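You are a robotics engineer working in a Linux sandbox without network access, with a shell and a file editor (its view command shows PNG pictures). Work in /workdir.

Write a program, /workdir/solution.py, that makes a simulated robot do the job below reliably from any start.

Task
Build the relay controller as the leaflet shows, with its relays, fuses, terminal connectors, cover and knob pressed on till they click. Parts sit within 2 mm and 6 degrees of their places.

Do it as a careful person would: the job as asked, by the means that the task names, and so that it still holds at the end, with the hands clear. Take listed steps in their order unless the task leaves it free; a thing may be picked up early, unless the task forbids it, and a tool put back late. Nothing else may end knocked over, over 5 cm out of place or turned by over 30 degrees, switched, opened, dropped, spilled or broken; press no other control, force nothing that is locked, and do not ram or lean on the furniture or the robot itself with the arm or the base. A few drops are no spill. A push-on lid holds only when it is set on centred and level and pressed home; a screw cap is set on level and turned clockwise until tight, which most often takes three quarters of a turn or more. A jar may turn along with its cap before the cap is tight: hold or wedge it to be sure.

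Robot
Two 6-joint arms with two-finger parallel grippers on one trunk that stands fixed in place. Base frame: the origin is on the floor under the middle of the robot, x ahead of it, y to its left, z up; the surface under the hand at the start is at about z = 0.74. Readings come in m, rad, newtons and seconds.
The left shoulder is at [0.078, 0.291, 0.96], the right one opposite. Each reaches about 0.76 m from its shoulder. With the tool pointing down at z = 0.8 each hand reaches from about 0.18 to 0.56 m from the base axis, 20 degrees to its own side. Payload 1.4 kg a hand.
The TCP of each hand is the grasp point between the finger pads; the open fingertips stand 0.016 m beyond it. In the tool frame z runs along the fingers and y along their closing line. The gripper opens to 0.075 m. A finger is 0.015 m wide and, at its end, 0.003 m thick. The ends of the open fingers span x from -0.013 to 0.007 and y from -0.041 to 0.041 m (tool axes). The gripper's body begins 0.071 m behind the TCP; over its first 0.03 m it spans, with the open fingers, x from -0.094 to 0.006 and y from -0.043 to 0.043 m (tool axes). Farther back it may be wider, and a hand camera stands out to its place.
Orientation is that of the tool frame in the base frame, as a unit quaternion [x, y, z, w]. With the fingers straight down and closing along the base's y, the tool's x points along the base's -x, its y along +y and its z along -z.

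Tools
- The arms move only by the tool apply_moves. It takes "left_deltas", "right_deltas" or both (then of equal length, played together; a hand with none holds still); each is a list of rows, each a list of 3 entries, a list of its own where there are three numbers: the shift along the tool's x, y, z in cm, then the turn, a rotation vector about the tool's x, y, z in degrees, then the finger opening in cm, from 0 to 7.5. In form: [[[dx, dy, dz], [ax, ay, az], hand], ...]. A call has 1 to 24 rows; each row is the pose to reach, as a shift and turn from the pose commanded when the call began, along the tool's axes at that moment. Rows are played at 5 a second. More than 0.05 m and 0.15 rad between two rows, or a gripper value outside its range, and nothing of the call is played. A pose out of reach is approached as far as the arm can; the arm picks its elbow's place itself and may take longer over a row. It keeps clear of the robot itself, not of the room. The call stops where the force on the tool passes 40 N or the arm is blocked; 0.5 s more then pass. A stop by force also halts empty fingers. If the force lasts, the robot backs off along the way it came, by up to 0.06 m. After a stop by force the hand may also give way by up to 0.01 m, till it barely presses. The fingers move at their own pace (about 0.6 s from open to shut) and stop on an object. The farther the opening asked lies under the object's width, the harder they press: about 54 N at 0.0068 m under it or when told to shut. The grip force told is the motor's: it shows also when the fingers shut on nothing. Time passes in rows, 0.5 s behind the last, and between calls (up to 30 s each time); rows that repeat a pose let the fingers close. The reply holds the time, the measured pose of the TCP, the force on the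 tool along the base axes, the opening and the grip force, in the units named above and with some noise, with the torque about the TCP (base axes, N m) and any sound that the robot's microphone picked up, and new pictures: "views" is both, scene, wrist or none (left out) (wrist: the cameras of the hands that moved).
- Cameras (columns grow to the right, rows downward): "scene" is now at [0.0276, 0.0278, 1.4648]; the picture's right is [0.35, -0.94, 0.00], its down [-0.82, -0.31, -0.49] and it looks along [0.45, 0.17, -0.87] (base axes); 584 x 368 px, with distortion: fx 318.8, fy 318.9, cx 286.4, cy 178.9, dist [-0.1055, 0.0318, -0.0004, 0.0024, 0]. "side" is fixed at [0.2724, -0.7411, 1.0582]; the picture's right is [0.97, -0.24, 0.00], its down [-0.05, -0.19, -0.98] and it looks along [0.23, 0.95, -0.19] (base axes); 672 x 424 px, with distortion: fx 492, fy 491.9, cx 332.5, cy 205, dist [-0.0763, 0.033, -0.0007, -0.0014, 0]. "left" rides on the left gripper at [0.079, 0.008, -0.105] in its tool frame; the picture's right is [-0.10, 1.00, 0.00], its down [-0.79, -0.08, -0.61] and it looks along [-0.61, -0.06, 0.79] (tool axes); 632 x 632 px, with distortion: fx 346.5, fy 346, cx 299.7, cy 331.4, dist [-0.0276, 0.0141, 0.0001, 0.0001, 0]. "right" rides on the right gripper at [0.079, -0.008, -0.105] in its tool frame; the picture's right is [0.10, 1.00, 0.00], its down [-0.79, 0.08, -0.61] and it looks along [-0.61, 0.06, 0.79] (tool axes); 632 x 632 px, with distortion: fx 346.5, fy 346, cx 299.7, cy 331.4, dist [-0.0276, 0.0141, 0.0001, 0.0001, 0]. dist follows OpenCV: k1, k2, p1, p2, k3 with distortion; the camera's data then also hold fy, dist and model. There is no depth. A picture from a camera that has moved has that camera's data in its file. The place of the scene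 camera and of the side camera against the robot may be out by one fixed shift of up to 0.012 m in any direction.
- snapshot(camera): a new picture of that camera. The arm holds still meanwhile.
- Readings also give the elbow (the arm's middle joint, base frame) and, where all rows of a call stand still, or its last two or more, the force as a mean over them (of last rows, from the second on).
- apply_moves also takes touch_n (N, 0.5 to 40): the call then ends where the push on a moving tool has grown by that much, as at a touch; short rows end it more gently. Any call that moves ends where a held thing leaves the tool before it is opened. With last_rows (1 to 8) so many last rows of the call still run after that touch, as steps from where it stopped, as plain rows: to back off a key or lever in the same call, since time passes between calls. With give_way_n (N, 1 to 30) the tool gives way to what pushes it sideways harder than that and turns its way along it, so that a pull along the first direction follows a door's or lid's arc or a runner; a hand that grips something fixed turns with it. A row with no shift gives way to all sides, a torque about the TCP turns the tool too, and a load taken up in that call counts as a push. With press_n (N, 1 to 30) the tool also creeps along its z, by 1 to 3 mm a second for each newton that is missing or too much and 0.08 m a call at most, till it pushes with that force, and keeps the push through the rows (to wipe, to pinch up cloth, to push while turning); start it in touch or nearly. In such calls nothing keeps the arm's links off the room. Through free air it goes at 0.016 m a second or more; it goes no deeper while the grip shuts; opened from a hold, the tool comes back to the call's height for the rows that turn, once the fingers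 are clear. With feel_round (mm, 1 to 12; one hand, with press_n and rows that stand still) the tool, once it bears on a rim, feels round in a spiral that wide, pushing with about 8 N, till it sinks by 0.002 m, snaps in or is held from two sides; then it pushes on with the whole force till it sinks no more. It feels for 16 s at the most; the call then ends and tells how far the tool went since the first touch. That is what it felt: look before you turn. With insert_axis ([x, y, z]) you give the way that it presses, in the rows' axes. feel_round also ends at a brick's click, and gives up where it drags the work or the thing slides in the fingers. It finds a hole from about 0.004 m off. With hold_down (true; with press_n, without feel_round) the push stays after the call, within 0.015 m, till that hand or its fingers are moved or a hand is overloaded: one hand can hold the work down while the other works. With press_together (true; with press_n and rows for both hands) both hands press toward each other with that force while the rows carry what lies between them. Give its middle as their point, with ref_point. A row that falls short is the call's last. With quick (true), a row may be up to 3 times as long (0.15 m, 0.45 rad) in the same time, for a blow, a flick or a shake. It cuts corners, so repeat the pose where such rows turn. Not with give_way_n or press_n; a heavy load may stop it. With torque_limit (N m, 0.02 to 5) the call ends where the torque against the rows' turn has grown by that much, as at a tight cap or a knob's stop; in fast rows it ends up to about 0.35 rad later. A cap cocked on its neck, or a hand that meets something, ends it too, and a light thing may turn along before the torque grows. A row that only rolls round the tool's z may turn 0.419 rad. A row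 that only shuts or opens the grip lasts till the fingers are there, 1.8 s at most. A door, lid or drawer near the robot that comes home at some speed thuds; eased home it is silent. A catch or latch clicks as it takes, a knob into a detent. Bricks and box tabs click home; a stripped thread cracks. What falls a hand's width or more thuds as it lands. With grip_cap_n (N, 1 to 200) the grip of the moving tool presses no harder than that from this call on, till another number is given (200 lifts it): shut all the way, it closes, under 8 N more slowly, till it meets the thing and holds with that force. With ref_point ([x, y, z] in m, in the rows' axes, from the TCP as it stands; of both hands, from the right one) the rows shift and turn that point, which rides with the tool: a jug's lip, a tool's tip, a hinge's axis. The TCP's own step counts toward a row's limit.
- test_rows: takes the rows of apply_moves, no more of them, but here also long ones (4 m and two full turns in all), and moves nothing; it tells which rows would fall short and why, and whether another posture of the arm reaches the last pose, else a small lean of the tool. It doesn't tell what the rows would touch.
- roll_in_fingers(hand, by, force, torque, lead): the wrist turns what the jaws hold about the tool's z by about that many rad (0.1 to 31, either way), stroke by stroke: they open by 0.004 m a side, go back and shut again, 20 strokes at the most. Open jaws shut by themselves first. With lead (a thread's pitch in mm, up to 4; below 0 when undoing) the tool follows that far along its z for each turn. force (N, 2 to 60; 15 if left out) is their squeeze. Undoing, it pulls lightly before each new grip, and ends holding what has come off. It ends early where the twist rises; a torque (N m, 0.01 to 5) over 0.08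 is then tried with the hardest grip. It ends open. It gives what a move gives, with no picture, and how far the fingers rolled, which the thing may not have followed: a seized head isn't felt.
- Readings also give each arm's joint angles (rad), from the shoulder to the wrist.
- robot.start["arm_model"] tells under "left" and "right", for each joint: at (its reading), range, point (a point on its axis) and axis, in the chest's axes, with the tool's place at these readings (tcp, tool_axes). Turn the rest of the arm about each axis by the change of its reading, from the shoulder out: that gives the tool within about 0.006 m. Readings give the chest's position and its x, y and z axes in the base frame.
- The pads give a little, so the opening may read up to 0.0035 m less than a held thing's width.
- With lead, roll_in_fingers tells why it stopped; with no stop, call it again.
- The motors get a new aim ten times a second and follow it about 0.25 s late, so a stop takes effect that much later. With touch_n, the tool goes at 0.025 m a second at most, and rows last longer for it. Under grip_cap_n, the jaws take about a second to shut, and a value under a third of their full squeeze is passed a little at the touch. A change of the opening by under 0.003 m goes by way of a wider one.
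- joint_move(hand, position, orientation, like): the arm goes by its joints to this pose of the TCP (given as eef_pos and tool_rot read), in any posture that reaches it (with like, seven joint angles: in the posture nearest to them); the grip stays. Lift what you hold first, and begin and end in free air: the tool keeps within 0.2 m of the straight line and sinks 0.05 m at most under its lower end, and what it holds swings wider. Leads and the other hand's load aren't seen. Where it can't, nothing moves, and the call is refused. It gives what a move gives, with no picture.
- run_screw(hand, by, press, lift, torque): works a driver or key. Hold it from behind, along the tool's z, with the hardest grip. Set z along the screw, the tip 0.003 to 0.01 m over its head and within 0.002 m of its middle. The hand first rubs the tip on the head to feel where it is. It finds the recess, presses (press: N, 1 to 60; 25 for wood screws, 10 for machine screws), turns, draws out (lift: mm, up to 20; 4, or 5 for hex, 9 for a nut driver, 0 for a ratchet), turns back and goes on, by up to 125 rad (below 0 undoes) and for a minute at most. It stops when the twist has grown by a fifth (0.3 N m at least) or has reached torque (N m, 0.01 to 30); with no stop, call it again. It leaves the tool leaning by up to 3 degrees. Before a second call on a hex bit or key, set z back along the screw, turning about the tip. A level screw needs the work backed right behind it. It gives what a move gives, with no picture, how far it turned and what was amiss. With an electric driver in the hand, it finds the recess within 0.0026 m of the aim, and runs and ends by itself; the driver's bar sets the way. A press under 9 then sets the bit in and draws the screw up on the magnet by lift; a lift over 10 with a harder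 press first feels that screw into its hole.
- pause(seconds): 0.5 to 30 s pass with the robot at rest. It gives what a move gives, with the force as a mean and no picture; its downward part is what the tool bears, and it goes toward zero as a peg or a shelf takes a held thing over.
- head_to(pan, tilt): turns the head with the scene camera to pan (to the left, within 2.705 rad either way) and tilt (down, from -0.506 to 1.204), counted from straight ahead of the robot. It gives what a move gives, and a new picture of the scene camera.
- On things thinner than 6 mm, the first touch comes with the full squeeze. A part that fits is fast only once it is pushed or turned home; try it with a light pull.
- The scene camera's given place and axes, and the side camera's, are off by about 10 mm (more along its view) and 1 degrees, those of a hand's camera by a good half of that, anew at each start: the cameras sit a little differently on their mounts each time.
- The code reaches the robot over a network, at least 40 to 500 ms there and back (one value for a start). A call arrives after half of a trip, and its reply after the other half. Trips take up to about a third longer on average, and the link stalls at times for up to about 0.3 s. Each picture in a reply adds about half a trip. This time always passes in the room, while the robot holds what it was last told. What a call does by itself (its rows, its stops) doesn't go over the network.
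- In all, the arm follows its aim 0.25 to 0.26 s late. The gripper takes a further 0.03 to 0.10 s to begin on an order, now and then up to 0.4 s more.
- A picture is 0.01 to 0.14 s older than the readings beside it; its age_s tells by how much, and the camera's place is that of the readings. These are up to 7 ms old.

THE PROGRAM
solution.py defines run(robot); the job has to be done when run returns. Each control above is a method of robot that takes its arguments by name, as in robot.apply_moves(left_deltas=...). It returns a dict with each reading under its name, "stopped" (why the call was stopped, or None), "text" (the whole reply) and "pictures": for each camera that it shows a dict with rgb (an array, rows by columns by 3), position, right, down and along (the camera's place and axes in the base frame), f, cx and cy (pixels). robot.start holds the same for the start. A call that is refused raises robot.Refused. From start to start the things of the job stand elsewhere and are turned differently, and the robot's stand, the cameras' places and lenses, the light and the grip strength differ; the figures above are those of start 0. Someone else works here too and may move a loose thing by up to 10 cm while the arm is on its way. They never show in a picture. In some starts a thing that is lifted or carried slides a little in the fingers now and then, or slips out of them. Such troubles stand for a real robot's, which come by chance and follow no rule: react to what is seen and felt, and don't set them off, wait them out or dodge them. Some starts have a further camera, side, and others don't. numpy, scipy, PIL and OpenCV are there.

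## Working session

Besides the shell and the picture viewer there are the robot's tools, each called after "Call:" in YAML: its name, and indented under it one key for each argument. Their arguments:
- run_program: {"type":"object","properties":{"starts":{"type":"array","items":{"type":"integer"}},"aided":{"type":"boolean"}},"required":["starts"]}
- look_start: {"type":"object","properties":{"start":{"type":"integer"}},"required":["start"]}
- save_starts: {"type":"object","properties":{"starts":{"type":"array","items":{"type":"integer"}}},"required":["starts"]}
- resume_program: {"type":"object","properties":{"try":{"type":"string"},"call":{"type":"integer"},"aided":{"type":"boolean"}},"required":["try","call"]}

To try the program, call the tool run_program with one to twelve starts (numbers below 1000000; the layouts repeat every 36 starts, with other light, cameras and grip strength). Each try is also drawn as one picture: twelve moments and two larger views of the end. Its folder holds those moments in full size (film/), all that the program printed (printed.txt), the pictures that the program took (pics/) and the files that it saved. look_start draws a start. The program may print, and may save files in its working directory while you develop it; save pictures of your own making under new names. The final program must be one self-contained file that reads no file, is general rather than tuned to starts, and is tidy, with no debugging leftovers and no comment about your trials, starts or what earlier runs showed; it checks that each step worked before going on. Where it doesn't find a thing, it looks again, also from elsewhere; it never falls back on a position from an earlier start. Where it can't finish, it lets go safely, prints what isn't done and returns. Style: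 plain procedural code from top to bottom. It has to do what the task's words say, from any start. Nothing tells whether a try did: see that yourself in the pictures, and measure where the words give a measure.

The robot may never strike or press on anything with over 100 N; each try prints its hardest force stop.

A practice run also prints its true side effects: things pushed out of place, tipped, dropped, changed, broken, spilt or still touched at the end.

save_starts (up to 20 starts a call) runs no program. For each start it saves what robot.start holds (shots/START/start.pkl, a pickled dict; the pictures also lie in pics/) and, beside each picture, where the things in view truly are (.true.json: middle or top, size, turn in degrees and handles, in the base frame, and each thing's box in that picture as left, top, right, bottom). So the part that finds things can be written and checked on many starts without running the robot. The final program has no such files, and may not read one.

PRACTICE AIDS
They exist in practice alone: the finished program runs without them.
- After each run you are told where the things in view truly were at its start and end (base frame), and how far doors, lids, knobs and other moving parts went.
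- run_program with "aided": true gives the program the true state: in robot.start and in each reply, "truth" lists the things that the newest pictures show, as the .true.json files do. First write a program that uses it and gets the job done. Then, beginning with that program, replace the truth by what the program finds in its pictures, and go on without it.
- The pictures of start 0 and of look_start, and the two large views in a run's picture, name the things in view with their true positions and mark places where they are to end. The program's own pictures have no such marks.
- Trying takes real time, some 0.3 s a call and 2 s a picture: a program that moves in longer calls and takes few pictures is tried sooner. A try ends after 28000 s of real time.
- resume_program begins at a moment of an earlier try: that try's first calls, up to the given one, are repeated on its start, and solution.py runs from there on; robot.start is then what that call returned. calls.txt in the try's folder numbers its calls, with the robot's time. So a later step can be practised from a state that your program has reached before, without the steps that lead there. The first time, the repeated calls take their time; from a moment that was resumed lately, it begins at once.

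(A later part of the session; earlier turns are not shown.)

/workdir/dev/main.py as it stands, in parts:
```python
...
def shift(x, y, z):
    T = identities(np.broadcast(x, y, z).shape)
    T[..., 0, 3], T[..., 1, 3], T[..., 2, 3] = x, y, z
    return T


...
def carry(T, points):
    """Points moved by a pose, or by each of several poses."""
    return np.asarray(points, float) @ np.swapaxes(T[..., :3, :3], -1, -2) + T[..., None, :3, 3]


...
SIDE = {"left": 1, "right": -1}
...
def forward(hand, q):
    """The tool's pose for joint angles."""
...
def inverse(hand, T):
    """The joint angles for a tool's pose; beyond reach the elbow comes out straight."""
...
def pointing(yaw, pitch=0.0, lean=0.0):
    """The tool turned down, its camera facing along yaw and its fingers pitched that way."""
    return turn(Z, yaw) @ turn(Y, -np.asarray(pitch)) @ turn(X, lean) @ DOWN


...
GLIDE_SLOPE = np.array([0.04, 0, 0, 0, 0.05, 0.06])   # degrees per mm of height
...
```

```bash
cd /workdir && cat dev/wrap.py && cat solution.py && ls tools dev && cat tools/lg.py && cat tools/ov.py
```

```text
"""Development wrapper: logs what dev/main.py does, keeps fits for overlays and states for resuming."""
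import os
os.environ['OMP_NUM_THREADS']=os.environ['OPENBLAS_NUM_THREADS']='1'
import sys,pickle,time,traceback,copy
sys.path[:0]=['/workdir/dev','/workdir/tools']
import numpy as np,cv2
cv2.setNumThreads(1)
import main as M
from main import *
np.set_printoptions(precision=1,suppress=True,linewidth=200)
S=dict(n=0,depth=0,log=None,fits=None,shapes={},truth=None,views=0)
def log(*a):
    S['log'].write(f"{S['n']:4d} {link['reply']['clock'] if 'reply' in link else 0:6.1f} "+'  '*S['depth']+' '.join(map(str,a))+'\n');S['log'].flush()
def P(T):
    T=np.asarray(T);r=rest_of(T);k=[i for i in range(6) if np.allclose(RESTS[i],r)][0]
    return f"({T[0,3]:.1f},{T[1,3]:.1f},{T[2,3]:.1f} y{heading((T@inv(r))[:2,0]):.1f}"+(f" rest{k}" if k else '')+(f" t{slant(T[2,:3],r[2,:3]):.1f}" if slant(T[2,:3],r[2,:3])>.05 else '')+")"
def name(shape):
    for k,s in SHAPES.items():
        if s is shape: return k
    return 'unit' if len(shape['solids'])>20 else f"shape{len(shape['solids'])}"
def short(v):
        if 'kind' in v and 'pose' in v: return f"<{v['kind']} {P(v['pose'])}>"
        if 'image' in v: return f"view{v.get('n')}"
        if 'solids' in v: return name(v)
        if 'share' in v: return f"share {v['share']:.2f} "+(P(v['pose']) if 'pose' in v else '')
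        if 'grip' in v and 'target' in v: return f"[{v['hand']} w{v['width']} grip{untwist(inv(DOWN)@v['grip'])[3:]}@{v['grip'][:3,3]} ->{P(v['target'])} cost {v['cost']:.0f} goal {v['goal']} margins {v['margins']}]"
        return 'dict'
    if isinstance(v,np.ndarray):
        return P(v) if v.shape==(4,4) else str(v) if v.size<=12 else f'array{v.shape}'
    if isinstance(v,(list,tuple)): return '['+' '.join(short(x) for x in v)+']' if len(v)<7 else f'list{len(v)}'
    if isinstance(v,float): return f'{v:.2f}'
    return str(v)
class Proxy:
    def __init__(s,r): s._r=r;s.start=r.start;s.Refused=r.Refused
    def __getattr__(s,k):
        f=getattr(s._r,k)
        def call(**kw):
            S['n']+=1
            try: r=f(**kw)
            except s.Refused as e: log('REFUSED',k,e);raise
            h=[x[:-7] for x in kw if x.endswith('_deltas')]
            odd={a:b for a,b in r.items() if b and (a in('stopped','heard') or 'reach' in a)}
            if h:
                F=np.array(r[h[0]+'_force'])
                S['calls'].write(f"{S['n']} {r['clock']:.1f} {h[0]} rows {len(kw[h[0]+'_deltas'])} F{F} gap {r[h[0]+'_finger_gap']*1000:.1f} pos {np.array(r[h[0]+'_eef_pos'])*1000} {odd or ''}\n");S['calls'].flush()
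            if odd: log('!!',odd,np.array(r[h[0]+'_force']) if h else '')
            if r.get('truth') and r.get('pictures'): S['truth']=r['truth']
            return r
        return call
def traced(n,enter=False,args=True,extra=None):
    f=getattr(M,n)
    def g(*a,**k):
        t=time.process_time();txt=' '.join(short(x) for x in a) if args is True else ' '.join(short(a[i]) for i in args if i<len(a))
        if enter: log(n,txt);S['depth']+=1
        try: r=f(*a,**k)
        finally: S['depth']-=enter
        dt=time.process_time()-t
        log(('=' if enter else n+' '+txt+' ->'),short(r),extra(r,*a) if extra else '',f'[{dt:.1f}s]' if dt>1.5 and not enter else '')
        return r
    setattr(M,n,g)
def keep(tag,view,shape,pose,share):
    if id(shape) not in S['shapes']: S['shapes'][id(shape)]=shape;pickle.dump(('shape',id(shape),shape),S['fits'])
    pickle.dump(('fit',view['n'],tag,id(shape),pose,share),S['fits']);S['fits'].flush()
def numbered(n):
    f=getattr(M,n)
    def g(*a):
        v=f(*a);v['n']=S['n']
        pickle.dump(('view',S['n'],{k:x for k,x in v.items() if k not in('image','tint','labels','screens')},opening(v['hand']) if v['hand'] else 0,S['truth']),S['fits']);S['fits'].flush();S['truth']=None
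        return v
    setattr(M,n,g)
def kept(n,shape_at=1):
    f=getattr(M,n)
    def g(*a,**k):
        S['inside']=S.get('inside',0)+1
        try: r=f(*a,**k)
        finally: S['inside']-=1
        b=r[0] if isinstance(r,list) else r;sh=a[shape_at];sh=SHAPES[sh] if isinstance(sh,str) else sh
        if not S['inside']:
            keep(n,a[0],sh,b['pose'],b['share'])
            log(' ',n,f"view{a[0]['n']}",name(sh),short(b),untwist(inv(a[2])@b['pose']) if n in('fit','refit') else [f"{x['merit']:.2f}" for x in r[:3]] if isinstance(r,list) else '')
        return r
    setattr(M,n,g)
def checkpoint(n):
    f=getattr(M,n)
    def g(*a):
        pickle.dump((arms,things,{k:v for k,v in link.items() if k not in('robot','reply')},S['done'],{id(s):k for k,s in SHAPES.items()},[id(t['shape']) for t in things]),open(f"state{S['n']}.pkl",'wb'))
        log('CHECKPOINT',S['n']);r=f(*a);S['done']+=n=='mount'
        return r
    setattr(M,n,g)
def setup():
    S.update(log=open('log.txt','w'),calls=open('moves.txt','w'),fits=open('fits.pkl','wb'),done=0)
    numbered('look');numbered('overview')
    for n in('fit','refit','best_fit','identify'): kept(n)
    for n,a in TRACE_ENTER.items():
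        if hasattr(M,n): traced(n,True,a)
    for n,a in TRACE.items():
        if hasattr(M,n): traced(n,False,a)
    traced('solve_calibration',False,(),lambda r,*a:f"{np.sort(r)[-3:]} "+' '.join(f"{h} {arms[h]['offset']} {untwist(inv(arms[h]['stated eye'])@arms[h]['eye'])}" for h in SIDE)+f" head {untwist(link['head'])}")
    traced('notice',False,(0,),lambda r,*a:'| '+', '.join(f"{t['kind'][:8]}{'' if t.get('sure',1) else '?'}({middle_of(t)[0]:.0f},{middle_of(t)[1]:.0f})" for t in things) if not a[0]['hand'] else '')
    checkpoint('mount');checkpoint('place_housing')
TRACE_ENTER=dict(get_ready=(),approach=(),press=(),place_housing=(),mount=(0,),locate=True,inspect=True,take=(0,),put=True,insert=(0,),engage=(0,),push_home=(0,),clear_away=(0,),set_aside_load=True,withdraw=())
TRACE=dict(plan=(0,),held_misfit=(),seated_lift=(),lost=True,let_go=(),find_fingers=True,yellow_end=(),best_sites=())
def run(robot,resume=None,then=None):
    setup();robot=Proxy(robot)
    if resume:
        folder,n=resume;S['n']=n;a,t,l,done,names,ids=pickle.load(open(f'/workdir/runs/{folder}/state{n}.pkl','rb'))
        for x,i in zip(t,ids):
            if i in names: x['shape']=SHAPES[names[i]]
        def begin(robot):
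            arms.update(a);things[:]=t;link.update(l,robot=robot,reply=robot.pause(seconds=0.5))
        M.begin=begin;M.get_ready=lambda:None;S['done']=done
        if done or resume_placed(folder,n):
            M.place_housing=lambda:known('housing')[0];M.STEPS[:]=[[x for s in M.STEPS for x in s][done:]]
    try:
        if then: M.begin(robot);then(robot)
        else: M.run(robot)
    except Exception: log(traceback.format_exc());print(traceback.format_exc()[-700:])
    log('END cpu',round(time.process_time()));print('calls',S['n'],'clock',link['reply']['clock'],'cpu',round(time.process_time()))
def resume_placed(folder,n):
    L=open(f'/workdir/runs/{folder}/log.txt').read().split('\n');i=max(k for k,l in enumerate(L) if l.endswith(f'CHECKPOINT {n}'));return 'mount' in L[i+1]
import sys; sys.path.insert(0,'/workdir/dev')
import wrap
def run(robot): wrap.run(robot)
dev:
__pycache__
dbg.py
kin.py
main.py
mod0.py
mv.py
vis.py
wrap.py

tools:
b1.py
b2.py
b3.py
bench1.py
bench2.py
c1.py
c2.py
dims.py
f1.py
lay.py
lg.py
mont.py
ov.py
plantest.py
s1.py
surveytest.py
t1.py
z.py
"""lg.py RUN [from [to]] [-v]: compact log"""
import sys,re,glob
a=[x for x in sys.argv[1:] if x[0]!='-'];v='-v' in sys.argv
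lo=int(a[1]) if len(a)>1 else 0;hi=int(a[2]) if len(a)>2 else 10**9
out=[];cur='';last=None
for l in open(sorted(glob.glob(f'/workdir/runs/{a[0]}*'))[0]+'/log.txt'):
    m=re.match(r'\s*(\d+)\s+([\d.]+)\s+(.*)',l)
    if not m: cur+='\n'+l.rstrip();continue
    n,t,s=int(m[1]),float(m[2]),m[3].strip()
    if not lo<=n<=hi: continue
    w=s.split()
    if v: out.append(f'{n} '+s.replace('share ','')[:190]);continue
    if w[0] in('mount','place_housing','withdraw'): out.append(cur);cur=f'#{n} {t:.0f}s {s}:'
    elif w[0]=='plan':
        m=re.search(r'-> \[(\w)\w+ w(\d+).*?->\((.*?)\) cost (\d+) goal (\w+)',s);cur+=f' [{m[1]}{m[2]} c{m[4]}'+('' if m[5]!='None' else ' via '+re.sub(r'\.\d','',m[3]))+']' if m else ' [NOPLAN]'
    elif w[0] in('take','put','approach','engage','press'): cur+=f' {w[0][:3].upper()}{n}'
    elif w[0] in('clear_away','set_aside_load','push_home','lost','REFUSED'): cur+=' '+s[:44].upper()+f'@{n}'
    elif w[0]=='refit': cur+=' '+re.search(r'share 0?(\S+)',s)[1]
    elif w[0]=='identify': cur+=' i'+w[2][0]+re.search(r'share 0?(\S+)',s)[1]
    elif w[0]=='held_misfit':
        x=re.findall(r'-?\d+\.?\d*',s);cur+=f'({float(x[0]):.1f},{float(x[1]):.1f},{float(x[3]):.0f}°,z{float(x[4]):.1f})' if x else '(None)'
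    elif w[0]=='seated_lift': cur+=' lift='+w[2]
    elif w[0]=='!!': cur+=' '+re.sub(r"[{}']|heard: ",'',s[3:]).replace('  ',' ').replace('[ ','[')[:90].upper()
    elif s.startswith('= False'): cur+=f' ✗{n}'
    elif w[0] in('END','Traceback','NOTE'): cur+=' '+s
out.append(cur);print('\n'.join(out))
"""ov.py RUN view[:full] ... : overlays of the fits made in those views -> v.png"""
import sys,glob,pickle,json; sys.path[:0]=['/workdir/dev','/workdir/tools']
from main import *
import main as M
def folder(r): return sorted(glob.glob(f'/workdir/runs/{r}*'))[0]
def load(r):
    f=open(folder(r)+'/fits.pkl','rb');views={};shapes={};fits={}
    while True:
        try: x=pickle.load(f)
        except Exception: break
        if x[0]=='shape': shapes[x[1]]=x[2]
        elif x[0]=='view': views[x[1]]=x[2:]
        else: fits.setdefault(x[1],[]).append((x[2],shapes[x[3]],x[4],x[5]))
    return views,fits
def picture(r,views,n):
    v=dict(views[n][0]);cam=v['hand'] or 'scene'
    fs=[f for f in sorted(glob.glob(folder(r)+f'/pics/*_{cam}.png'))]
    ns=[k for k in views if (views[k][0]['hand'] or 'scene')==cam]
    off=OFF.setdefault((r,cam),1 if fs[0].split('/')[-1].startswith('000') else 0)
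    path=fs[ns.index(n)+off];rgb=cv2.imread(path)[:,:,::-1].copy()
    v['image']=balanced(rgb);v['tint']=tint(v['image']);v['labels']=sort_colours(v['tint']);v['rgb']=rgb
    v['screens']=[(shape_of(finger_solids(views[n][1])+[PALM]),v['tool'])] if v['hand'] else []
    return v
OFF={}
def draw(view,bodies,s=2,box=None,pad=25,others=()):
    im=np.clip(view['image'],0,255).astype(np.uint8)[:,:,::-1]
    if box is None:
        uv=project(view,carry(bodies[0][1],bodies[0][0]['corners']));box=np.r_[np.clip(uv.min(0)-pad,0,view['size']-20),np.clip(uv.max(0)+pad,20,view['size'])].astype(int)
    s=s or 560/max(box[2]-box[0],box[3]-box[1])
    lo=np.array(box[:2]);im=cv2.resize(im[box[1]:box[3],box[0]:box[2]],None,fx=s,fy=s,interpolation=cv2.INTER_CUBIC)
    for i,(sh,T) in enumerate(bodies):
        for p in expected_edges(view,sh,T,[b for b in bodies if b[0] is not sh]+list(others))[1]:
            cv2.circle(im,tuple((((p-lo+.5)*s-.5)*8).astype(int)),6,[(0,255,255),(255,0,255),(255,255,0)][i%3],-1,cv2.LINE_AA,3)
    return im
def sheet(ims,n,size):
    o=[]
    for im in ims:
        k=min(size[0]/im.shape[1],size[1]/im.shape[0]);a=cv2.resize(im,None,fx=k,fy=k,interpolation=cv2.INTER_AREA)[:size[1],:size[0]]
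        b=np.zeros((size[1],size[0],3),np.uint8);b[:a.shape[0],:a.shape[1]]=a;o.append(b)
    while len(o)%n: o=o+[np.zeros_like(o[0])]
    return np.vstack([np.hstack(o[i:i+n]) for i in range(0,len(o),n)])
if __name__=='__main__':
    ims=[];cache={}
    for a in sys.argv[1:]:
        if '_' in a or a[0]=='r': r=a.lstrip('r');views,fits=cache.setdefault(r,load(r));continue
        n=min(k for k in views if k>=int(a.split(':')[0]));opt=a.split(':')[1] if ':' in a else '';v=picture(r,views,n);F=fits.get(n,[])
        B=[] if 'n' in opt else [(f[1],f[2]) for f in F]
        small=sorted(F,key=lambda f:np.ptp(f[1]['corners']))
        if 'f' in opt or not F: box=np.r_[0,0,v['size']]
        else:
            f=small[-1] if 'b' in opt else small[0];uv=project(v,carry(f[2],f[1]['corners']));pad=20 if 'b' in opt else 45
            box=np.r_[np.clip(uv.min(0)-pad,0,v['size']-20),np.clip(uv.max(0)+pad,20,v['size'])].astype(int)
        im=draw(v,B,0,box,others=v['screens'])
        if v['hand']: im=im[::-1,::-1].copy()
        cv2.putText(im,f"{n} "+' '.join(f'{f[3]:.2f}' for f in F),(4,16),0,.55,(255,255,255),1,cv2.LINE_AA);ims.append(im)
    n=min(len(ims),3 if len(ims)!=4 else 2);cv2.imwrite('/workdir/v.png',sheet(ims,n,(560,560) if len(ims)<5 else (460,460)))
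```

```bash
cd /workdir && ls runs | tail -12 && python tools/lg.py 030_start24 | head -150
```

```text
029_start46
029_start65
029_start91
030_start24
031_start108
031_start112
031_start115
031_start118
031_start127
031_start137
031_start139
031_start142

#38 83s place_housing: [l33 c33] TAK40 .83 PUT48 .71
#58 127s mount board: [l34 c35] TAK60 .81 .68 .33 SET_ASIDE_LOAD LEFT@71 PUT71 .69 ✗79 [l34 c35] TAK83 .81 .66 .28 SET_ASIDE_LOAD LEFT@94 PUT94 .68 ✗102 [l34 c35] TAK106 .74 .69 .52 ENG117 .62(0.8,0.4,1°,z11.4) .78(-0.4,-0.1,-0°,z1.0) .88 lift=0.05
#130 268s mount relay: ir.91 [l29 c34] TAK133 .96 .82 .87 ENG145 .84(-0.9,-0.1,0°,z4.3) .85(-0.6,-0.1,-0°,z2.6) HEARD: SNAP [0.1 0.6 16.2] .80 lift=-1.64
#158 324s mount relay: ir.78 ir.98 ik.80 [l29 c36] TAK160 .96 .70 .85 ENG171 .83(1.0,2.1,-0°,z4.2) .84(1.1,-0.2,-1°,z2.6) HEARD: SNAP [-0.4 -0.9 16.8] .84 lift=-0.76
#184 376s mount relay: ir.99 ir.86 [l29 c36] TAK186 .93 .78 .81 ENG197 .77(1.4,1.7,-0°,z4.7) .75(0.5,-0.3,-0°,z2.9) HEARD: SNAP [0.2 0.1 16. ] .76 lift=-0.69
#210 426s mount relay: ir.88 [r21 c103 via 331,118,740 y-120] TAK215 .73 PUT223 .30 ir.82 [l29 c36] TAK236 .83 .71 .78 ENG247 .71(1.1,0.3,0°,z5.3) .75(0.8,0.3,-0°,z3.3) HEARD: SNAP [0.1 0.4 15. ] .78 lift=-0.21
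#260 537s mount yellow fuse: iy.92 [r29 c88 via 273,42,744 y-120 rest2] TAK264 .69 PUT272 .48 iy.90 [l29 c51] TAK284 .00 ✗288 iy.89 ✗290 iy.91 [l29 c83 via 237,614,744 y-60 rest1] TAK292 .62 PUT300 .82 iy.92 [l29 c50] TAK311 .88 .55 .81 ENG323 .71(0.7,1.3,-0°,z7.2) .69(0.7,0.2,-0°,z5.0) HEARD: SNAP [-0.7 0.5 17.4] .77 lift=5.22
#336 709s mount red fuse: ir.84 ig.82 [l29 c87 via 417,638,744 y120 rest2] TAK338 .75 PUT346 .65 ir.94 [l29 c52] TAK356 .87 .57 .79 ENG368 .73(1.9,1.5,-1°,z11.2) .73(0.6,-0.1,0°,z7.1) .76(0.1,-0.1,0°,z7.2) .74(0.4,1.4,0°,z7.1) .75(-1.0,-1.4,0°,z7.0) .72(0.9,2.9,0°,z7.6) .75(-0.5,-1.8,0°,z7.1) .73(0.9,1.3,0°,z7.3) .78(-0.4,-1.6,0°,z7.0) .55 .76 ENG411 .73(1.0,0.7,-1°,z10.5) .78(-0.2,-0.6,0°,z7.3) .77(-0.1,1.2,-0°,z7.2) .78(-1.0,0.1,0°,z7.2) .77(-0.6,0.1,0°,z7.1) .77(-0.1,0.1,0°,z7.2) .78(-0.4,0.3,0°,z7.1) .78(-0.3,-1.0,0°,z7.1) .78(-0.3,-0.5,-0°,z7.2) .54 .78 ENG454 .76(0.4,1.3,-0°,z7.4) .77(-0.1,0.4,-0°,z7.0) .76(-0.5,-0.0,-0°,z7.0) .76(0.2,1.3,-0°,z7.0) .77(-0.4,-0.1,-0°,z7.1) .78(-0.2,0.1,-0°,z7.0) .77(-0.3,1.0,-0°,z7.1) .76(-0.6,-0.1,-0°,z7.0) .72(0.8,2.1,-0°,z7.4) .55 .77 ENG497 .76(0.1,2.1,-1°,z7.7) .75(-0.3,1.1,-0°,z7.3) .76(-1.7,-0.5,-0°,z7.4) .76(-1.2,-0.2,-0°,z7.4) .74(-0.7,-0.0,0°,z7.5) .76(-0.0,-0.0,0°,z7.5) .75(-0.2,0.2,-0°,z7.4) .75(0.0,-0.4,0°,z7.4) .73(0.4,0.2,0°,z7.5) SET_ASIDE_LOAD LEFT@537 PUT537 .71 ✗546 ir.85 [l29 c84 via 237,614,744 y-60 rest1] TAK551 .87 PUT559 .71 ir.87 [l29 c51] TAK569 .74 .48 .82 ENG581 .78(0.8,0.8,-0°,z7.5) .77(0.7,0.2,-0°,z4.7) HEARD: SNAP [-0.6 -0.4 17. ] .78 lift=0.69
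#594 1185s mount green connector: ig.94 [l14 c36] TAK596 .72 .29 .67 ENG607 .55(0.8,1.2,-0°,z6.8) HEARD: SNAP [0.3 -0.8 6.7] .55(2.1,-0.3,-0°,z0.8) .61 lift=0.04
#619 1235s mount green connector: ig.89 [r14 c72 via 283,58,740 y-120] TAK622 .82 PUT630 .71 ig.88 [l23 c35] TAK642 .92 .63 .81 ENG653 .68(-0.1,1.2,-0°,z2.8) HEARD: SNAP [0.8 0.5 12.8] .74 lift=-0.53
#663 1329s mount green connector: ig.65 ig.94 [r23 c67 via 283,58,740 y150] TAK666 .82 PUT674 .78 ig.72 [l14 c33] TAK686 .84 .23 .72 ENG697 .56(1.6,-1.0,-0°,z5.8) .56(1.5,-0.4,-0°,z5.5) HEARD: SNAP [-0.7 -0.4 7.3] .58(-1.4,-0.0,1°,z-1.0) .70 lift=None
#713 1437s mount grey connector: ig.66 [r33 c66 via 283,58,740 y60] TAK716 .82 PUT724 .75 ig.61 [l33 c33] TAK736 .62 .65 .72 ENG747 .63(0.6,0.8,-0°,z4.7) HEARD: SNAP [-0.4 -0.1 7.7] .64(-0.2,0.5,0°,z-0.8) .69 lift=-0.30
#759 1533s mount orange connector: io.88 [r14 c71 via 283,58,740 y60] TAK762 .79 PUT770 .57 io.79 [l13 c33] TAK782 .81 .67 .74 ENG793 .66(1.5,-0.1,0°,z5.6) HEARD: SNAP [-0.2 -0.7 8. ] .64(-0.1,0.5,-0°,z-0.7) .71 lift=-0.75
#805 1634s mount cover: [l54 c36] TAK807 .93 .79 .64 ENG819 .65(0.4,-0.1,-0°,z9.7) HEARD: SNAP [0.3 0.1 1.4] .63(0.6,0.3,0°,z0.7) .64 lift=0.77
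#831 1686s mount knob: ik.67 [l22 c35] TAK833 .63 .48 .79 ENG844 .75(1.6,1.4,0°,z10.6) HEARD: SNAP [0.9 0. 4.2] .76(-0.4,-0.3,0°,z-0.4) .83 lift=0.02
#856 1736s withdraw: END cpu 98
```

```bash
cd /workdir && export OMP_NUM_THREADS=1 && cat tools/dims.py && python - <<'E'
import sys; sys.path[:0]=['dev']
from main import *
np.set_printoptions(precision=2,suppress=True)
for hand in SIDE:
  for T in (shift(430,250*SIDE[hand],790)@pointing(0),shift(430,250*SIDE[hand],790)@pointing(90),shift(430,250*SIDE[hand],790)@pointing(-90),shift(430,250*SIDE[hand],790)@pointing(90,-43)):
    q=inverse(hand,T)
    print(hand,q,[ (carry(forward(hand,q+22*GLIDE_SLOPE*np.eye(6)[k]),[(0,0,30)])-carry(T,[(0,0,30)]))[0] for k in (0,4,5)])
E
```

```text
import sys; sys.path[:0]=['/workdir/dev','/workdir/tools']
from ov import *
from dbg import refine_model
def parts(p):
    R=[slab(0,0,p['rx'],p['ry'],(6,p['rz']),BLUE),patch(0,-9.55,4,2.55,p['rz']+.2,RED)]
    F=lambda c:[slab(0,0,p['fx'],p['fy'],(8,p['fz']),c)]
    def C(n,c):
        half=p['cx']+2.52*n
        holes=[block((x-1.5,x+1.5),(-p['cy']-.05,-p['cy']),(12.5,18.5),BLACK) for x in 5.1*(np.arange(n)-(n-1)/2)]
        return [slab(0,0,half,p['cy'],(7,p['cz']),c),patch(0,-4.7,half-1.1,1.5,p['cz']+.2,WHITE)]+holes
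    return {'relay':R,'yellow fuse':F(YELLOW),'red fuse':F(RED),'green connector':C(4,GREEN),'orange connector':C(2,ORANGE),'grey connector':C(6,GREY)}
T=[x for s in STEPS for x in s]
def maker(n):
    def make(p):
        P=parts(p);S=housing_solids()+[(carry(T[0][1][0],c),k,e) for c,k,e in board_solids()]
        for kind,seat in T[1:n]: S+=[(carry(seat[0],c),k,e) for c,k,e in P[kind]]
        return S
    return make
counts=np.cumsum([len(housing_solids())]+[len(SHAPES[k]['solids']) for k,_ in T])
data={}
for r in sys.argv[1:]:
    views,fits=load(r)
    for n,F in fits.items():
        if [f[0] for f in F]==['refit','fit','fit'] and F[0][3]>.6 and len(F[0][1]['solids']) in counts:
            k=list(counts).index(len(F[0][1]['solids']))+1
            if 2<=k<=12:
                v=picture(r,views,n);data.setdefault(k,[]).append([v,F[0][2],v['screens'],slack(F[0][2],UP,4,2,2,1)])
p=dict(rx=7,ry=14.5,rz=32,fx=4,fy=14.5,fz=29,cx=1.5,cy=7,cz=24)
for k in sorted(data):
    free=['rx','ry','rz']+['fx','fy','fz']*(k>5)+['cx','cy','cz']*(k>7)
    print(k,len(data[k]));refine_model(maker(k),p,data[k],free,2.0,3)
left [ 6.89 42.32 91.07 46.61 90.    6.89] [array([-0.81, -5.68,  0.  ]), array([ 0.45,  3.75, -0.07]), array([ 0.01, -1.01,  0.  ])]
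left [  0.93  33.72 106.26  40.01  90.    90.93] [array([-0.81, -5.68,  0.  ]), array([ 0.06,  3.78, -0.81]), array([1.01, 0.01, 0.  ])]
left [ 14.25  35.79 102.68  41.53  90.   -75.75] [array([-0.81, -5.68,  0.  ]), array([0.93, 3.65, 0.85]), array([-1.01, -0.01,  0.  ])]
left [-14.51  49.37  99.29  44.48  48.68  70.52] [array([-1.13, -5.67,  0.  ]), array([-1.26,  2.09, -2.99]), array([ 1.01,  0.01, -0.01])]
right [ 6.89 42.32 91.07 46.61 90.    6.89] [array([-0.81,  5.68,  0.  ]), array([ 0.45, -3.75, -0.07]), array([0.01, 1.01, 0.  ])]
right [ 14.25  35.79 102.68  41.53  90.   -75.75] [array([-0.81,  5.68,  0.  ]), array([ 0.93, -3.65,  0.85]), array([-1.01,  0.01,  0.  ])]
right [  0.93  33.72 106.26  40.01  90.    90.93] [array([-0.81,  5.68,  0.  ]), array([ 0.06, -3.78, -0.81]), array([ 1.01, -0.01,  0.  ])]
right [ 27.88  58.32  81.66  63.58 127.07 -54.12] [array([-0.5 ,  5.68,  0.  ]), array([ 2.21, -1.74,  2.61]), array([-1.01,  0.01, -0.01])]
```

```bash
cd /workdir && for r in 112 115 118 139 142; do echo == $r; python tools/lg.py 031_start$r | cut -c1-900; done
```

```text
== 112

#27 65s place_housing: [l33 c38] TAK29 .78 PUT37 STOPPED: STOPPED IN ROW 10 (LEFT HAND): THE HELD THING LEFT THE TOOL; THE COMMANDED POSE I LOST LEFT -> NONE@38 ✗38 [l33 c38] TAK40 .80 PUT48 .73
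#59 130s mount board: [l34 c35] TAK61 .81 APP69 .66 .72 ENG75 .80(0.3,0.3,-0°,z9.7) .74(0.1,0.3,-0°,z1.0) PRE83 .62(-0.0,0.3,-0°,z0.9) .75 lift=0.57
#90 184s mount relay: ir.98 ig.84 [l29 c34] TAK92 .89 APP100 .90 .85 .86 ENG106 .86(-0.6,0.1,-0°,z4.8) .87(-1.0,0.1,-0°,z2.4) PRE114 HEARD: SNAP [0.5 0.4 15.9] .86 lift=-1.49
#120 240s mount relay: ir.98 [l29 c36] TAK122 .86 APP130 .80 .85 .84 ENG137 .83(-1.7,-1.4,-0°,z6.9) .84(0.2,0.4,-0°,z4.0) .85(0.1,0.2,-0°,z3.9) .84(0.5,0.3,-0°,z3.9) .85(-0.2,0.2,0°,z3.9) .84(0.1,0.2,-0°,z3.8) .85(-0.3,0.2,0°,z3.8) PRE165 .85(-0.3,0.2,0°,z3.8) ✗169 .84(0.1,0.1,-0°,z3.8) PRE173 .84(0.2,0.1,-0°,z3.8) ✗177 .84(-0.7,0.1,0°,z3.7) PRE181 .84(-0.7,0.1,-0°,z3.7) ✗185 .83(-0.1,0.1,-0°,z3.9) ✗189 APP190 .75 .87 .85 ENG196 .84(0.6,-1.4,-0°,z4.3) .83(0.4,0.1,-0°,z4.2) .83(0.2,0.0,-0°,z4.0) .83(0.9,0.0,-0°,z3.5) PRE212 HEARD: SNAP [2.  1. 16.8] .84 lift=-0.02
#218 410s mount relay: ir.84 [l32 c154 via 527,324,747 y-30 rest2] TAK221 .86 PUT229 .22 ir.89 [l29 c83 via 331,442,740 y-60] TAK239 .84 PUT247 .74 ir.98 [l29 c36] TAK257 .95 APP265 .71 .81 .83 ENG271 .81(-0.0,-0.4,-0°,z4.1) .80(0.0,-0.2,-0°,z4.0) .79(-0.0,-0.1,-0°,z3.9) .78(0.3,-0.0,-0°,z3.8) .80(0.2,0.1,0°,z3.9) .80(0.3,0.0,0°,z3.9) .80(0.1,-0.0,1°,z3.9) .80(0.2,-0.1,-0°,z3.9) .80(-0.6,-0.0,-0°,z3.8) .80(-0.5,-0.2,-0°,z3.9) ✗311 APP312 .72 .83 .83 ENG318 .80(-0.0,0.3,-0°,z4.1) .81(0.0,-0.7,-0°,z3.9) .80(-0.0,-0.3,-0°,z4.0) .80(0.3,-0.1,-0°,z3.9) .81(-0.0,-0.0,-0°,z3.9) .80(0.3,-0.1,-0°,z3.8) .80(-0.6,0.1,0°,z3.9) .80(-0.3,0.2,-0°,z3.8) .80(-0.6,0.3,0°,z3.9) .79(-0.2,0.2,0°,z3.8) ✗358 SET_ASIDE_LOAD LEFT@359 PUT359 .85 ✗367 ir.97 io.67 [l29 c35] TAK371 .95 APP379 .82 .84 .83 ENG384 .81(-0.7,-1.2,-0°,z4.4) .78(0.2,0.6,0°,z4.1) .80(-0.1,-0.4,0°,z4.0) .80(0.1,-0.3,-0°,z4.1) .80(-0.2,-0.1,0
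#422 780s mount relay: ir.92 ir.78 [l14 c83 via 391,322,740 y30] TAK425 .82 PUT433 .67 ir.99 [l29 c35] TAK443 .95 APP451 .71 .72 .77 ENG457 .78(0.1,-2.6,-0°,z4.1) .77(-0.0,0.7,-0°,z3.8) PRE465 .77(-0.0,0.7,-0°,z3.7) ✗469 .75(0.0,-0.3,0°,z3.7) PRE473 .78(0.1,-0.1,-0°,z3.7) ✗477 .76(0.8,0.3,-0°,z3.7) PRE481 HEARD: SNAP [0.5 1.1 21.6] .75 lift=-0.01
#488 909s mount yellow fuse: ✗490 iy.89 [l29 c57] TAK493 .25 ✗499 iy.91 [l29 c57] TAK503 .31 ✗509 iy.95 [l29 c57] TAK513 .27 ✗519 iy.95 [l29 c57] TAK523 .23 ✗529 iy.93 [l29 c57] TAK533 .26 ✗539 iy.93 [l29 c57] TAK543 .76 APP553 .69 .79 .75 ENG560 .75(-2.9,-1.2,-0°,z6.4) .72(-2.9,-0.5,-0°,z3.5) PRE568 .76(-2.8,-0.5,0°,z2.8) ✗572 .73(-2.8,-0.5,0°,z3.0) PRE576 .74(-2.8,-0.5,0°,z2.9) ✗580 .74(-2.8,-0.5,-0°,z3.1) PRE584 .77(-2.8,-0.5,0°,z3.0) ✗588 .74(-2.8,-0.5,-0°,z3.1) PRE592 .76(-2.8,-0.5,0°,z3.0) ✗596 .74(-2.8,-0.5,-0°,z3.1) PRE600 .77(-2.8,-0.5,0°,z3.1) ✗604 .76(-2.8,-0.5,-0°,z3.2) PRE608 .77(-2.8,-0.5,0°,z3.0) ✗612 .76(-2.8,-0.5,0°,z3.2) PRE616 .78(-2.8,-0.5,1°,z3.1) ✗620 .76(-2.8,-0.5,-0°,z3.2) PRE624 .77(-2.8,-0.5,0°,z3.1) ✗628 .76(-2.7,-0.5,0°,z3.2) PRE632 .76(-2.7,-0.5,0°,z3.1) ✗636 ✗636 APP637 .69 .78 .75 ENG643 .79(-2.8,-0.8,-0°,z6.5) .76(-2.8,-0.6,-0°,z3.8) PRE651 .80(-2.8,-0.6,0
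#779 1523s withdraw: END cpu 87
== 115

#38 75s place_housing: [l33 c34] TAK40 .81 PUT48 .80
#58 115s mount board: [l34 c35] TAK60 .83 APP68 STOPPED: STOPPED IN ROW 10 (LEFT HAND): THE HELD THING LEFT THE TOOL; THE COMMANDED POSE I LOST LEFT -> NONE@69 ✗69 ✗69 [l34 c35] TAK73 .79 APP81 .79 .75 ENG87 .78(-1.0,-0.0,-0°,z12.8) .78(-0.3,0.3,-0°,z0.2) PRE95 .77(-0.3,0.3,-0°,z0.1) .85 lift=0.76
#102 191s mount relay: ir.93 [l29 c116 via 290,586,747 y180 rest1] TAK104 .93 PUT112 .90 ir.87 [l29 c81 via 271,526,740 y-30] TAK122 .86 PUT130 .73 ir.92 [l29 c34] TAK141 .95 APP149 .78 .89 .83 ENG154 .82(-1.4,2.0,-0°,z4.3) .81(-0.5,-0.5,-0°,z4.3) .81(-0.4,-0.4,-0°,z4.3) .84(0.5,0.1,-0°,z3.4) PRE170 HEARD: SNAP [-0.8 0.1 15.6] .84 lift=-0.79
#176 330s mount relay: ir.98 io.69 [l29 c36] TAK178 .89 APP186 .80 .86 .83 ENG191 .81(-0.8,-0.3,-0°,z4.3) .81(-0.4,-0.3,-0°,z4.3) .82(-0.2,-0.2,-0°,z4.3) .81(0.1,-0.1,-0°,z4.2) .81(0.0,-0.0,0°,z4.2) .81(0.2,-0.0,0°,z4.2) .82(-0.5,0.5,0°,z4.2) .81(1.3,0.1,-0°,z3.0) PRE223 HEARD: SNAP [0.4 -0.3 17.6] .82 lift=-0.61
#229 415s mount relay: ir.87 [l29 c85 via 271,586,740 y0] TAK231 .46 PUT239 .76 ir.97 [l29 c35] TAK249 .95 APP257 .81 .80 .80 ENG262 .78(-0.9,-1.5,-0°,z4.3) .77(-0.6,-0.7,-0°,z4.1) .76(-0.5,-0.2,-0°,z4.1) .77(0.3,0.2,-0°,z4.0) .76(-0.5,0.5,-0°,z4.1) .74(1.2,0.1,-0°,z3.1) PRE286 HEARD: SNAP [1.1 -0.2 16.9] .76 lift=-0.40
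#292 526s mount relay: ir.93 [r29 c73 via 319,94,740 y-30] TAK295 .93 PUT303 .55 ir.79 ig.48 [l29 c35] TAK315 .95 APP323 .76 .78 .80 ENG329 .78(-0.9,-0.7,0°,z4.2) .79(-0.6,-0.4,-0°,z4.0) .78(-0.3,0.1,-0°,z4.1) .77(1.3,0.0,-0°,z3.0) PRE345 HEARD: SNAP [1.6 0.5 16.1] .74 lift=-0.25
#351 641s mount yellow fuse: iy.94 [l29 c56] TAK353 .77 APP361 .68 .75 .74 ENG367 .67(-1.6,-1.0,-0°,z7.3) .67(0.8,0.1,-0°,z4.6) PRE375 HEARD: SNAP [1.6 -0.5 22.5] .69 lift=6.70
#382 698s mount red fuse: ir.96 [l29 c90 via 407,679,744 y-150 rest1] TAK384 .89 PUT392 .64 ir.97 [l29 c51] TAK402 .93 APP410 .73 .83 .79 ENG415 .73(-3.3,0.1,-1°,z6.8) .72(0.5,0.1,0°,z3.6) PRE423 .72(0.4,0.2,0°,z1.6) .76 lift=4.81 PUSH_HOME LEFT@431 .15 .08 lift=None
#444 816s withdraw: END cpu 50
== 118

#40 82s place_housing: CLEAR_AWAY <KNOB (437.7,309.3,740.0 Y0.0)>@42 ik.74 [l22 c33] TAK44 .68 PUT52 .50
#62 124s mount board: LEFT HAND OUT OF REACH, APPROACHED AS FAR AS THE ARM CAN: "ROW 6 (ROW 6: THE ARM WOULD MEE [l34 c35] TAK65 .74 APP73 .72 .71 ENG78 .71(-0.2,0.2,0°,z9.8) .74(0.1,0.3,0°,z1.0) PRE86 .70(0.2,0.2,-0°,z0.5) .78 lift=0.54
#93 176s mount relay: ir.97 ig.71 [r14 c72 via 247,190,740 y-120] TAK95 .79 PUT105 .74 ir.98 ik.06 [l29 c34] TAK117 .89 APP125 .74 .80 .74 ENG132 .74(-1.5,0.3,-1°,z4.4) .73(-1.1,0.3,-0°,z2.2) PRE140 HEARD: SNAP [-1. -0.8 15.1] .75 lift=-1.22
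#146 289s mount relay: ir.98 ✗150 ir.89 [r14 c70 via 247,34,740 y-60] TAK152 .95 PUT160 .60 ir.87 ig.52 ig.93 io.59 [l29 c37] TAK172 .95 APP180 .66 .76 .73 ENG186 .69(-6.7,-2.3,-1°,z23.4) .70(-2.9,-3.6,1°,z21.9) .69(6.9,3.5,0°,z2.9) PRE198 .70(6.9,3.0,-0°,z2.9) ✗202 .69(7.1,2.3,0°,z2.8) PRE206 .69(7.2,1.5,0°,z2.9) ✗210 .71(6.3,1.0,0°,z2.7) PRE214 HEARD: SNAP [-1.7 -0.1 29.9] .69 lift=-0.00
#221 432s mount relay: ir.99 ir.86 [l29 c83 via 367,430,740 y90] TAK225 .63 PUT236 .50 ir.92 [l29 c35] TAK247 .95 APP255 .53 .74 .70 ENG261 .71(-4.0,-2.9,-0°,z23.5) .69(-3.2,-3.7,-0°,z22.9) .65(5.5,1.0,0°,z2.4) PRE273 .67(5.4,0.8,-0°,z2.1) ✗277 .69(4.8,0.5,-0°,z1.8) PRE281 .70(4.8,0.1,-0°,z1.7) .68 lift=None
#289 565s withdraw: END cpu 38
== 139

#42 88s place_housing: [l33 c33] TAK44 .77 PUT52 STOPPED: STOPPED IN ROW 24 (LEFT HAND): THE HELD THING LEFT THE TOOL; THE COMMANDED POSE I LOST LEFT -> NONE@53 ✗53 [l33 c33] TAK55 .74 PUT63 .82
#73 155s mount board: [l34 c35] TAK75 .82 APP83 .68 .78 ENG88 .59(-1.7,0.3,-0°,z11.4) .70(-1.1,0.0,0°,z10.8) .50(5.6,0.4,0°,z7.2) .44(None) ✗104 APP105 .67 .68 ENG110 .74(-0.3,1.5,-0°,z8.7) .84(-0.3,0.3,-0°,z0.4) PRE118 .85(-0.3,0.3,-0°,z0.5) .80 lift=0.44
#125 246s mount relay: ir.50 ig.88 [l29 c33] TAK127 .95 APP135 .55 .82 .81 ENG141 .87(-1.2,-0.1,0°,z4.4) .87(-1.0,-0.1,-0°,z2.1) PRE149 HEARD: SNAP [1.2 0.1 15.8] .85 lift=-1.57
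#155 299s mount relay: ir.91 [l29 c83 via 331,478,740 y-30] TAK157 .52 PUT165 .74 ir.97 [l29 c35] TAK175 .93 APP183 .63 .79 .79 ENG188 .79(-1.0,-0.3,-0°,z4.1) .81(-0.1,0.0,-0°,z4.1) .81(-0.1,-0.0,-0°,z4.0) .80(0.2,0.1,-1°,z3.8) PRE204 HEARD: SNAP [1.8 -0.2 15.9] .79 lift=-0.61
#210 403s mount relay: ig.56 ir.84 [l14 c85 via 331,478,740 y60] TAK212 .71 PUT220 .76 ir.97 [l29 c35] TAK231 .95 APP239 .60 .78 .75 ENG244 .74(-1.0,-2.0,-0°,z3.8) .73(-0.8,-1.5,-0°,z3.8) PRE252 .74(-0.6,-1.3,-0°,z3.9) ✗256 .73(-0.4,-0.7,-0°,z3.7) PRE260 .73(-0.3,-0.5,-0°,z3.6) ✗264 .71(1.5,0.1,-0°,z2.3) PRE268 HEARD: SNAP [-0.7 -1. 16.4] .72 lift=-0.40
#274 519s mount relay: ir.98 ir.37 [r29 c72 via 295,130,740 y-30] TAK277 .95 PUT285 .56 ir.94 [l29 c35] TAK297 .95 APP305 .61 .77 .77 ENG310 .76(-0.5,-0.4,-0°,z3.4) PRE315 .73(-0.5,-0.4,-0°,z3.1) ✗319 .71(-0.5,-0.2,-0°,z3.1) PRE322 .72(-0.5,-0.2,-0°,z3.1) ✗326 .73(-0.3,-0.0,-0°,z3.1) PRE330 .74(-0.3,0.1,0°,z3.1) ✗334 .73(0.0,0.2,-0°,z3.0) PRE338 .75(0.2,0.4,-0°,z3.1) ✗342 .76(0.0,0.4,0°,z3.1) PRE346 .75(0.1,0.5,0°,z3.1) ✗350 .74(0.5,0.3,-0°,z3.0) PRE354 HEARD: SNAP [0.5 -0.2 21.1] .74 lift=-0.40
#361 683s mount yellow fuse: iy.87 [l29 c86 via 407,660,744 y-30 rest2] TAK363 .77 PUT371 .64 iy.83 [l29 c51] TAK381 .84 APP389 .63 .73 .70 ENG396 .65(-1.3,-1.9,-0°,z6.4) .66(0.4,-0.2,-0°,z3.9) PRE404 .64(0.4,-0.0,0°,z0.2) .68 lift=0.81 PUSH_HOME LEFT@412 HEARD: SNAP [1.3 -0.1 12.3] .14 STOPPED: STOPPED IN ROW 10 (LEFT HAND): THE HELD THING LEFT THE TOOL; THE COMMANDED POSE I .13 lift=None
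#422 800s mount red fuse: iy.08 ig.19 ig.10 ir.14 ✗424 iy.15 ig.21 ir.14 ✗426 iy.11 ir.13 ik.27 ir.17 ✗428 ir.20 ir.12 ik.15 ik.21 ik.25 ir.17 ✗430 ig.09 ik.22 ik.17 ir.17 ✗432 iy.08 ir.15 ig.12 ik.15 ir.17 ir.17 ✗434 LEFT HAND OUT OF REACH, APPROACHED AS FAR AS THE ARM CAN: "ROW 1 (ROW 1: THE ARM WOULD MEE LEFT HAND OUT OF REACH, APPROACHED AS FAR AS THE ARM CAN: "ROW 1 (ROW 1: THE ARM WOULD MEE LEFT HAND OUT OF REACH, APPROACHED AS FAR AS THE ARM CAN: "ROW 1 (ROW 1: THE ARM WOULD MEE LEFT HAND OUT OF REACH, APPROACHED AS FAR AS THE ARM CAN: "ROW 1 (ROW 1: THE ARM WOULD MEE LEFT HAND OUT OF REACH, APPROACHED AS FAR AS THE ARM CAN: "ROW 1 (ROW 1: THE ARM WOULD MEE iy.08 ir.26 ir.13 ig.11 ik.16 ir.22 ir.17 ✗441 LEFT HAND OUT OF REACH, APPROACHED AS FAR AS THE ARM CAN: "ROW 1 (ROW 1: THE ARM WOULD MEE LEFT HAND OUT OF REACH, APPROACHED AS FAR AS THE ARM CAN: "ROW 1 (ROW 1: THE ARM WOULD ME
#452 885s withdraw: END cpu 80
== 142

#40 88s place_housing: [l33 c41] TAK42 .77 PUT50 .66
#60 133s mount board: [l34 c35] TAK62 .77 APP70 .65 .80 ENG75 .91(0.7,0.8,-0°,z7.5) .84(0.4,0.3,-0°,z0.7) PRE83 .84(0.4,0.3,-0°,z0.3) .90 lift=0.16
#90 187s mount relay: ir.96 ir.86 [l29 c35] TAK93 .95 APP101 .84 .88 .85 ENG106 .88(0.9,0.5,-0°,z3.5) PRE111 .87(0.9,0.6,-1°,z3.4) ✗115 .87(0.5,0.1,0°,z3.3) PRE118 .87(0.5,0.2,-0°,z3.3) ✗122 .86(0.3,0.1,0°,z3.2) PRE126 .86(0.3,0.1,0°,z3.2) ✗130 .87(-0.8,0.1,0°,z2.0) PRE134 HEARD: SNAP [0.3 0. 16.5] .88 lift=-1.84
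#140 280s mount relay: ir.60 [l29 c38] TAK142 .90 APP150 .73 .77 .80 ENG157 .83(-0.8,-2.4,-0°,z5.1) .82(-0.4,0.6,-0°,z4.0) .81(-0.3,0.4,-0°,z3.9) .81(-0.0,0.5,0°,z3.9) .81(-0.6,0.6,0°,z3.8) .82(1.4,-0.1,0°,z2.8) PRE181 HEARD: SNAP [-1.5 0. 15.5] .80 lift=0.26
#187 369s mount relay: ir.81 ig.77 [r14 c75 via 307,22,740 y0] TAK190 .84 PUT201 .75 ir.99 [l29 c35] TAK213 .96 APP221 .70 .80 .72 ENG226 .72(-0.4,-0.6,-0°,z4.3) .74(1.4,0.1,-0°,z2.9) PRE234 HEARD: SNAP [-0.2 -0.3 16.5] .79 lift=0.38
#240 488s mount relay: ir.93 [r29 c86 via 451,22,740 y60] TAK243 .45 PUT251 .83 ig.42 ir.94 [l29 c36] TAK263 .95 APP271 .71 .80 .78 ENG277 .80(-0.4,-1.5,-0°,z4.5) .79(-0.4,-1.1,-0°,z4.5) .78(-0.3,0.6,-0°,z4.5) .78(0.0,0.7,-0°,z4.4) .79(-0.2,0.7,-0°,z4.3) .81(0.1,0.5,-0°,z4.2) .82(-0.4,0.3,0°,z4.1) .81(0.1,0.3,-0°,z4.0) .81(-0.8,0.3,0°,z4.0) .82(-0.6,-0.1,0°,z4.0) ✗317 APP318 .70 .77 .80 ENG324 .79(-0.3,-2.9,-0°,z4.6) .79(-0.5,0.6,-0°,z4.4) .81(-0.4,0.5,-0°,z4.3) .76(1.4,-0.1,0°,z3.2) PRE340 HEARD: SNAP [0.1 -0.5 15.4] .77 lift=0.31
#346 688s mount yellow fuse: iy.87 ik.72 io.75 [l29 c86 via 535,436,744 y-90 rest1] TAK349 .77 PUT357 .59 iy.95 [l29 c51] TAK367 .75 APP375 .68 .77 .78 ENG381 .74(-1.7,-0.2,0°,z7.4) .70(0.4,-0.1,0°,z5.1) PRE389 .68(0.4,0.2,0°,z0.9) .74 lift=0.85 PUSH_HOME LEFT@397 HEARD: SNAP [-0.2 0.5 12. ] .12 STOPPED: STOPPED IN ROW 10 (LEFT HAND): THE HELD THING LEFT THE TOOL; THE COMMANDED POSE I .23 lift=None
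#407 814s mount red fuse: REFUSED APPLY_MOVES ROW 1 STEPS FARTHER THAN@408
#408 814s withdraw: REFUSED APPLY_MOVES ROW 1 STEPS FARTHER THAN@409 Traceback (most recent call last):
  File "/workdir/dev/wrap.py", line 117, in run
    else: M.run(robot)
          ~~~~~^^^^^^^
  File "/workdir/dev/main.py", line 1750, in run
    withdraw()
    ~~~~~~~~^^
  File "/workdir/dev/wrap.py", line 56, in g
    try: r=f(*a,**k)
           ~^^^^^^^^
  File "/workdir/dev/main.py", line 1736, in withdraw
    park(hand)
    ~~~~^^^^^^
  File "/workdir/dev/main.py", line 1283, in park
    arms[hand]["parked"] = fly(hand, shift(110, 555 * SIDE[hand], 1000) @ pointing(79 * SIDE[hand]), 75)
                           ~~~^^^^^^^^^^^^^^^^^^^^^^^^^^^^^^^^^^^^^^^^^^^^^^^^^^^^^^^^^^^^^^^^^^^^^^^^^^
  File "/workdir/dev/main.py", line 1278, in fly
    return play(hand, path + [down], gap)
  File "/workdir/dev/main.py", line 602, in play
    return drive(hand, inverse(hand, np.array(path)), gap, **options)
  File "/workdir/dev/main.py", line 591, in drive
    link["reply"] = listen(link["robot"].apply_moves(**{hand + "_deltas": rows}, **options))
                           ~~~~~~~~~~~~~~~~~~~~~~~~~^^^^^^^^^^^^^^^^^^^^^^^^^^^^^^^^^^^^^^^
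  File "/workdir/dev/wrap.py", line 40, in call
    try: r=f(**kw)
           ~^^^^^^
    return self._answer()
           ~~~~~~~~~~~~^^
Refused: row 1 steps farther than a row can; nothing moved
 END cpu 49
```

```bash
cd /workdir && python tools/lg.py 031_start118 180 192 -v; awk '$1>=179 && $1<=192' runs/031_start118/moves.txt; grep -n GLIDE src/*.py; python tools/lg.py 031_start118 255 264 -v; awk '$1>=254 && $1<=264' runs/031_start118/moves.txt
```

```text
180 = True
180 insert left
180 approach
183 refit view183 relay 0.66 (281.6,171.1,821.3 y65.6 t0.7) [ 0.7 -0.  -0.1  0.2 -0.4  0.1]
183 refit view183 unit 0.76 (395.8,165.6,738.9 y64.7 t0.7) [ 0.1 -0.6 -1.1  0.4  0.5 -0.3]
186 refit view186 unit 0.73 (396.8,166.4,738.6 y64.7 t0.4) [ 1.2 -0.6 -0.3 -0.6 -0.1  0. ]
186 = True
186 engage left
191 refit view191 unit 0.69 (398.1,168.1,737.2 y64.8 t0.1) [ 2.2 -0.4 -1.4  0.1 -0.4  0.2]
191 fit view191 relay 0.56 (378.2,120.4,771.7 y64.2 t3.0) [-0.2  0.1  0.4  0.1  0.4 -0.3]
191 held_misfit  -> [[-6.7 -2.3  0. ] -0.62 23.45]

179 362.7 left rows 5 F[-0.3  0.6  0.7] gap 47.3 pos [241.6  39.  779.8] 
180 364.4 left rows 4 F[0.  0.5 1.2] gap 28.0 pos [241.6  38.4 779.3] 
181 369.7 left rows 23 F[ 0.8 -1.1  0. ] gap 28.0 pos [270.3 176.  861.8] 
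182 370.8 left rows 2 F[0.5 0.3 0.1] gap 28.0 pos [270.3 174.2 864. ] 
184 372.7 left rows 4 F[-2.7  1.6 -0.3] gap 28.0 pos [367.9 134.  869.8] 
185 375.4 left rows 10 F[ 0.4  0.4 -0.1] gap 28.0 pos [365.  125.5 820.2] 
187 378.3 left rows 9 F[-0.5 -0.4  6.5] gap 28.0 pos [367.  128.2 816.3] 
188 380.8 left rows 9 F[-1.  -0.1 10.8] gap 28.0 pos [367.9 129.  815.8] 
189 383.4 left rows 10 F[-1.7  1.4 18.9] gap 27.9 pos [368.  128.4 814.9] 
190 385.3 left rows 6 F[-2.   1.9 20. ] gap 27.9 pos [368.9 128.6 814.6] 
192 387.9 left rows 7 F[-0.6 -0.4 20.5] gap 27.9 pos [370.8 132.6 813.7] 
src/d_motion.py:4:GLIDE_SLOPE = np.array([0.04, 0, 0, 0, 0.05, 0.06])   # degrees per mm of height
src/d_motion.py:94:        there = inverse(hand, shift(0, 0, height) @ goal) + min(height, 35) * GLIDE_SLOPE
255 = True
255 insert left
255 approach
258 refit view258 relay 0.53 (291.9,193.7,821.9 y65.4 t0.9) [ 2.  -0.   0.1  0.3 -0.7  0.4]
258 refit view258 unit 0.74 (395.8,167.8,739.1 y64.8 t0.6) [-0.9  1.4 -0.9  0.4  0.5  0. ]
261 refit view261 unit 0.70 (397.3,166.7,738.6 y64.6 t0.6) [-0.3 -1.8 -0.4 -0.8 -0.1 -0.2]
261 = True
261 engage left

254 509.3 left rows 4 F[ 0.9 -0.9  0.9] gap 46.7 pos [359.6 425.1 779.9] 
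255 510.9 left rows 4 F[0.6 0.6 0. ] gap 27.9 pos [359.6 424.6 779.5] 
256 514.2 left rows 13 F[ 0.   0.4 -0.2] gap 27.9 pos [278.2 195.2 857. ] 
257 515.2 left rows 2 F[ 0.2 -0.1 -0.2] gap 27.9 pos [280.3 193.8 863.4] 
259 517.2 left rows 4 F[-1.4  0.3 -0.5] gap 27.9 pos [376.5 152.3 868.9] 
260 519.9 left rows 10 F[-0.3  0.8  0.5] gap 27.9 pos [376.  145.3 823.9] 
262 523.1 left rows 10 F[1.7 0.3 5.8] gap 27.9 pos [376.6 147.7 815.4] 
263 525.5 left rows 9 F[ 0.   0.9 10.9] gap 27.9 pos [377.1 148.3 814.7] 
264 528.2 left rows 10 F[ 0.2  1.3 19. ] gap 27.9 pos [377.4 148.2 814. ] 
```

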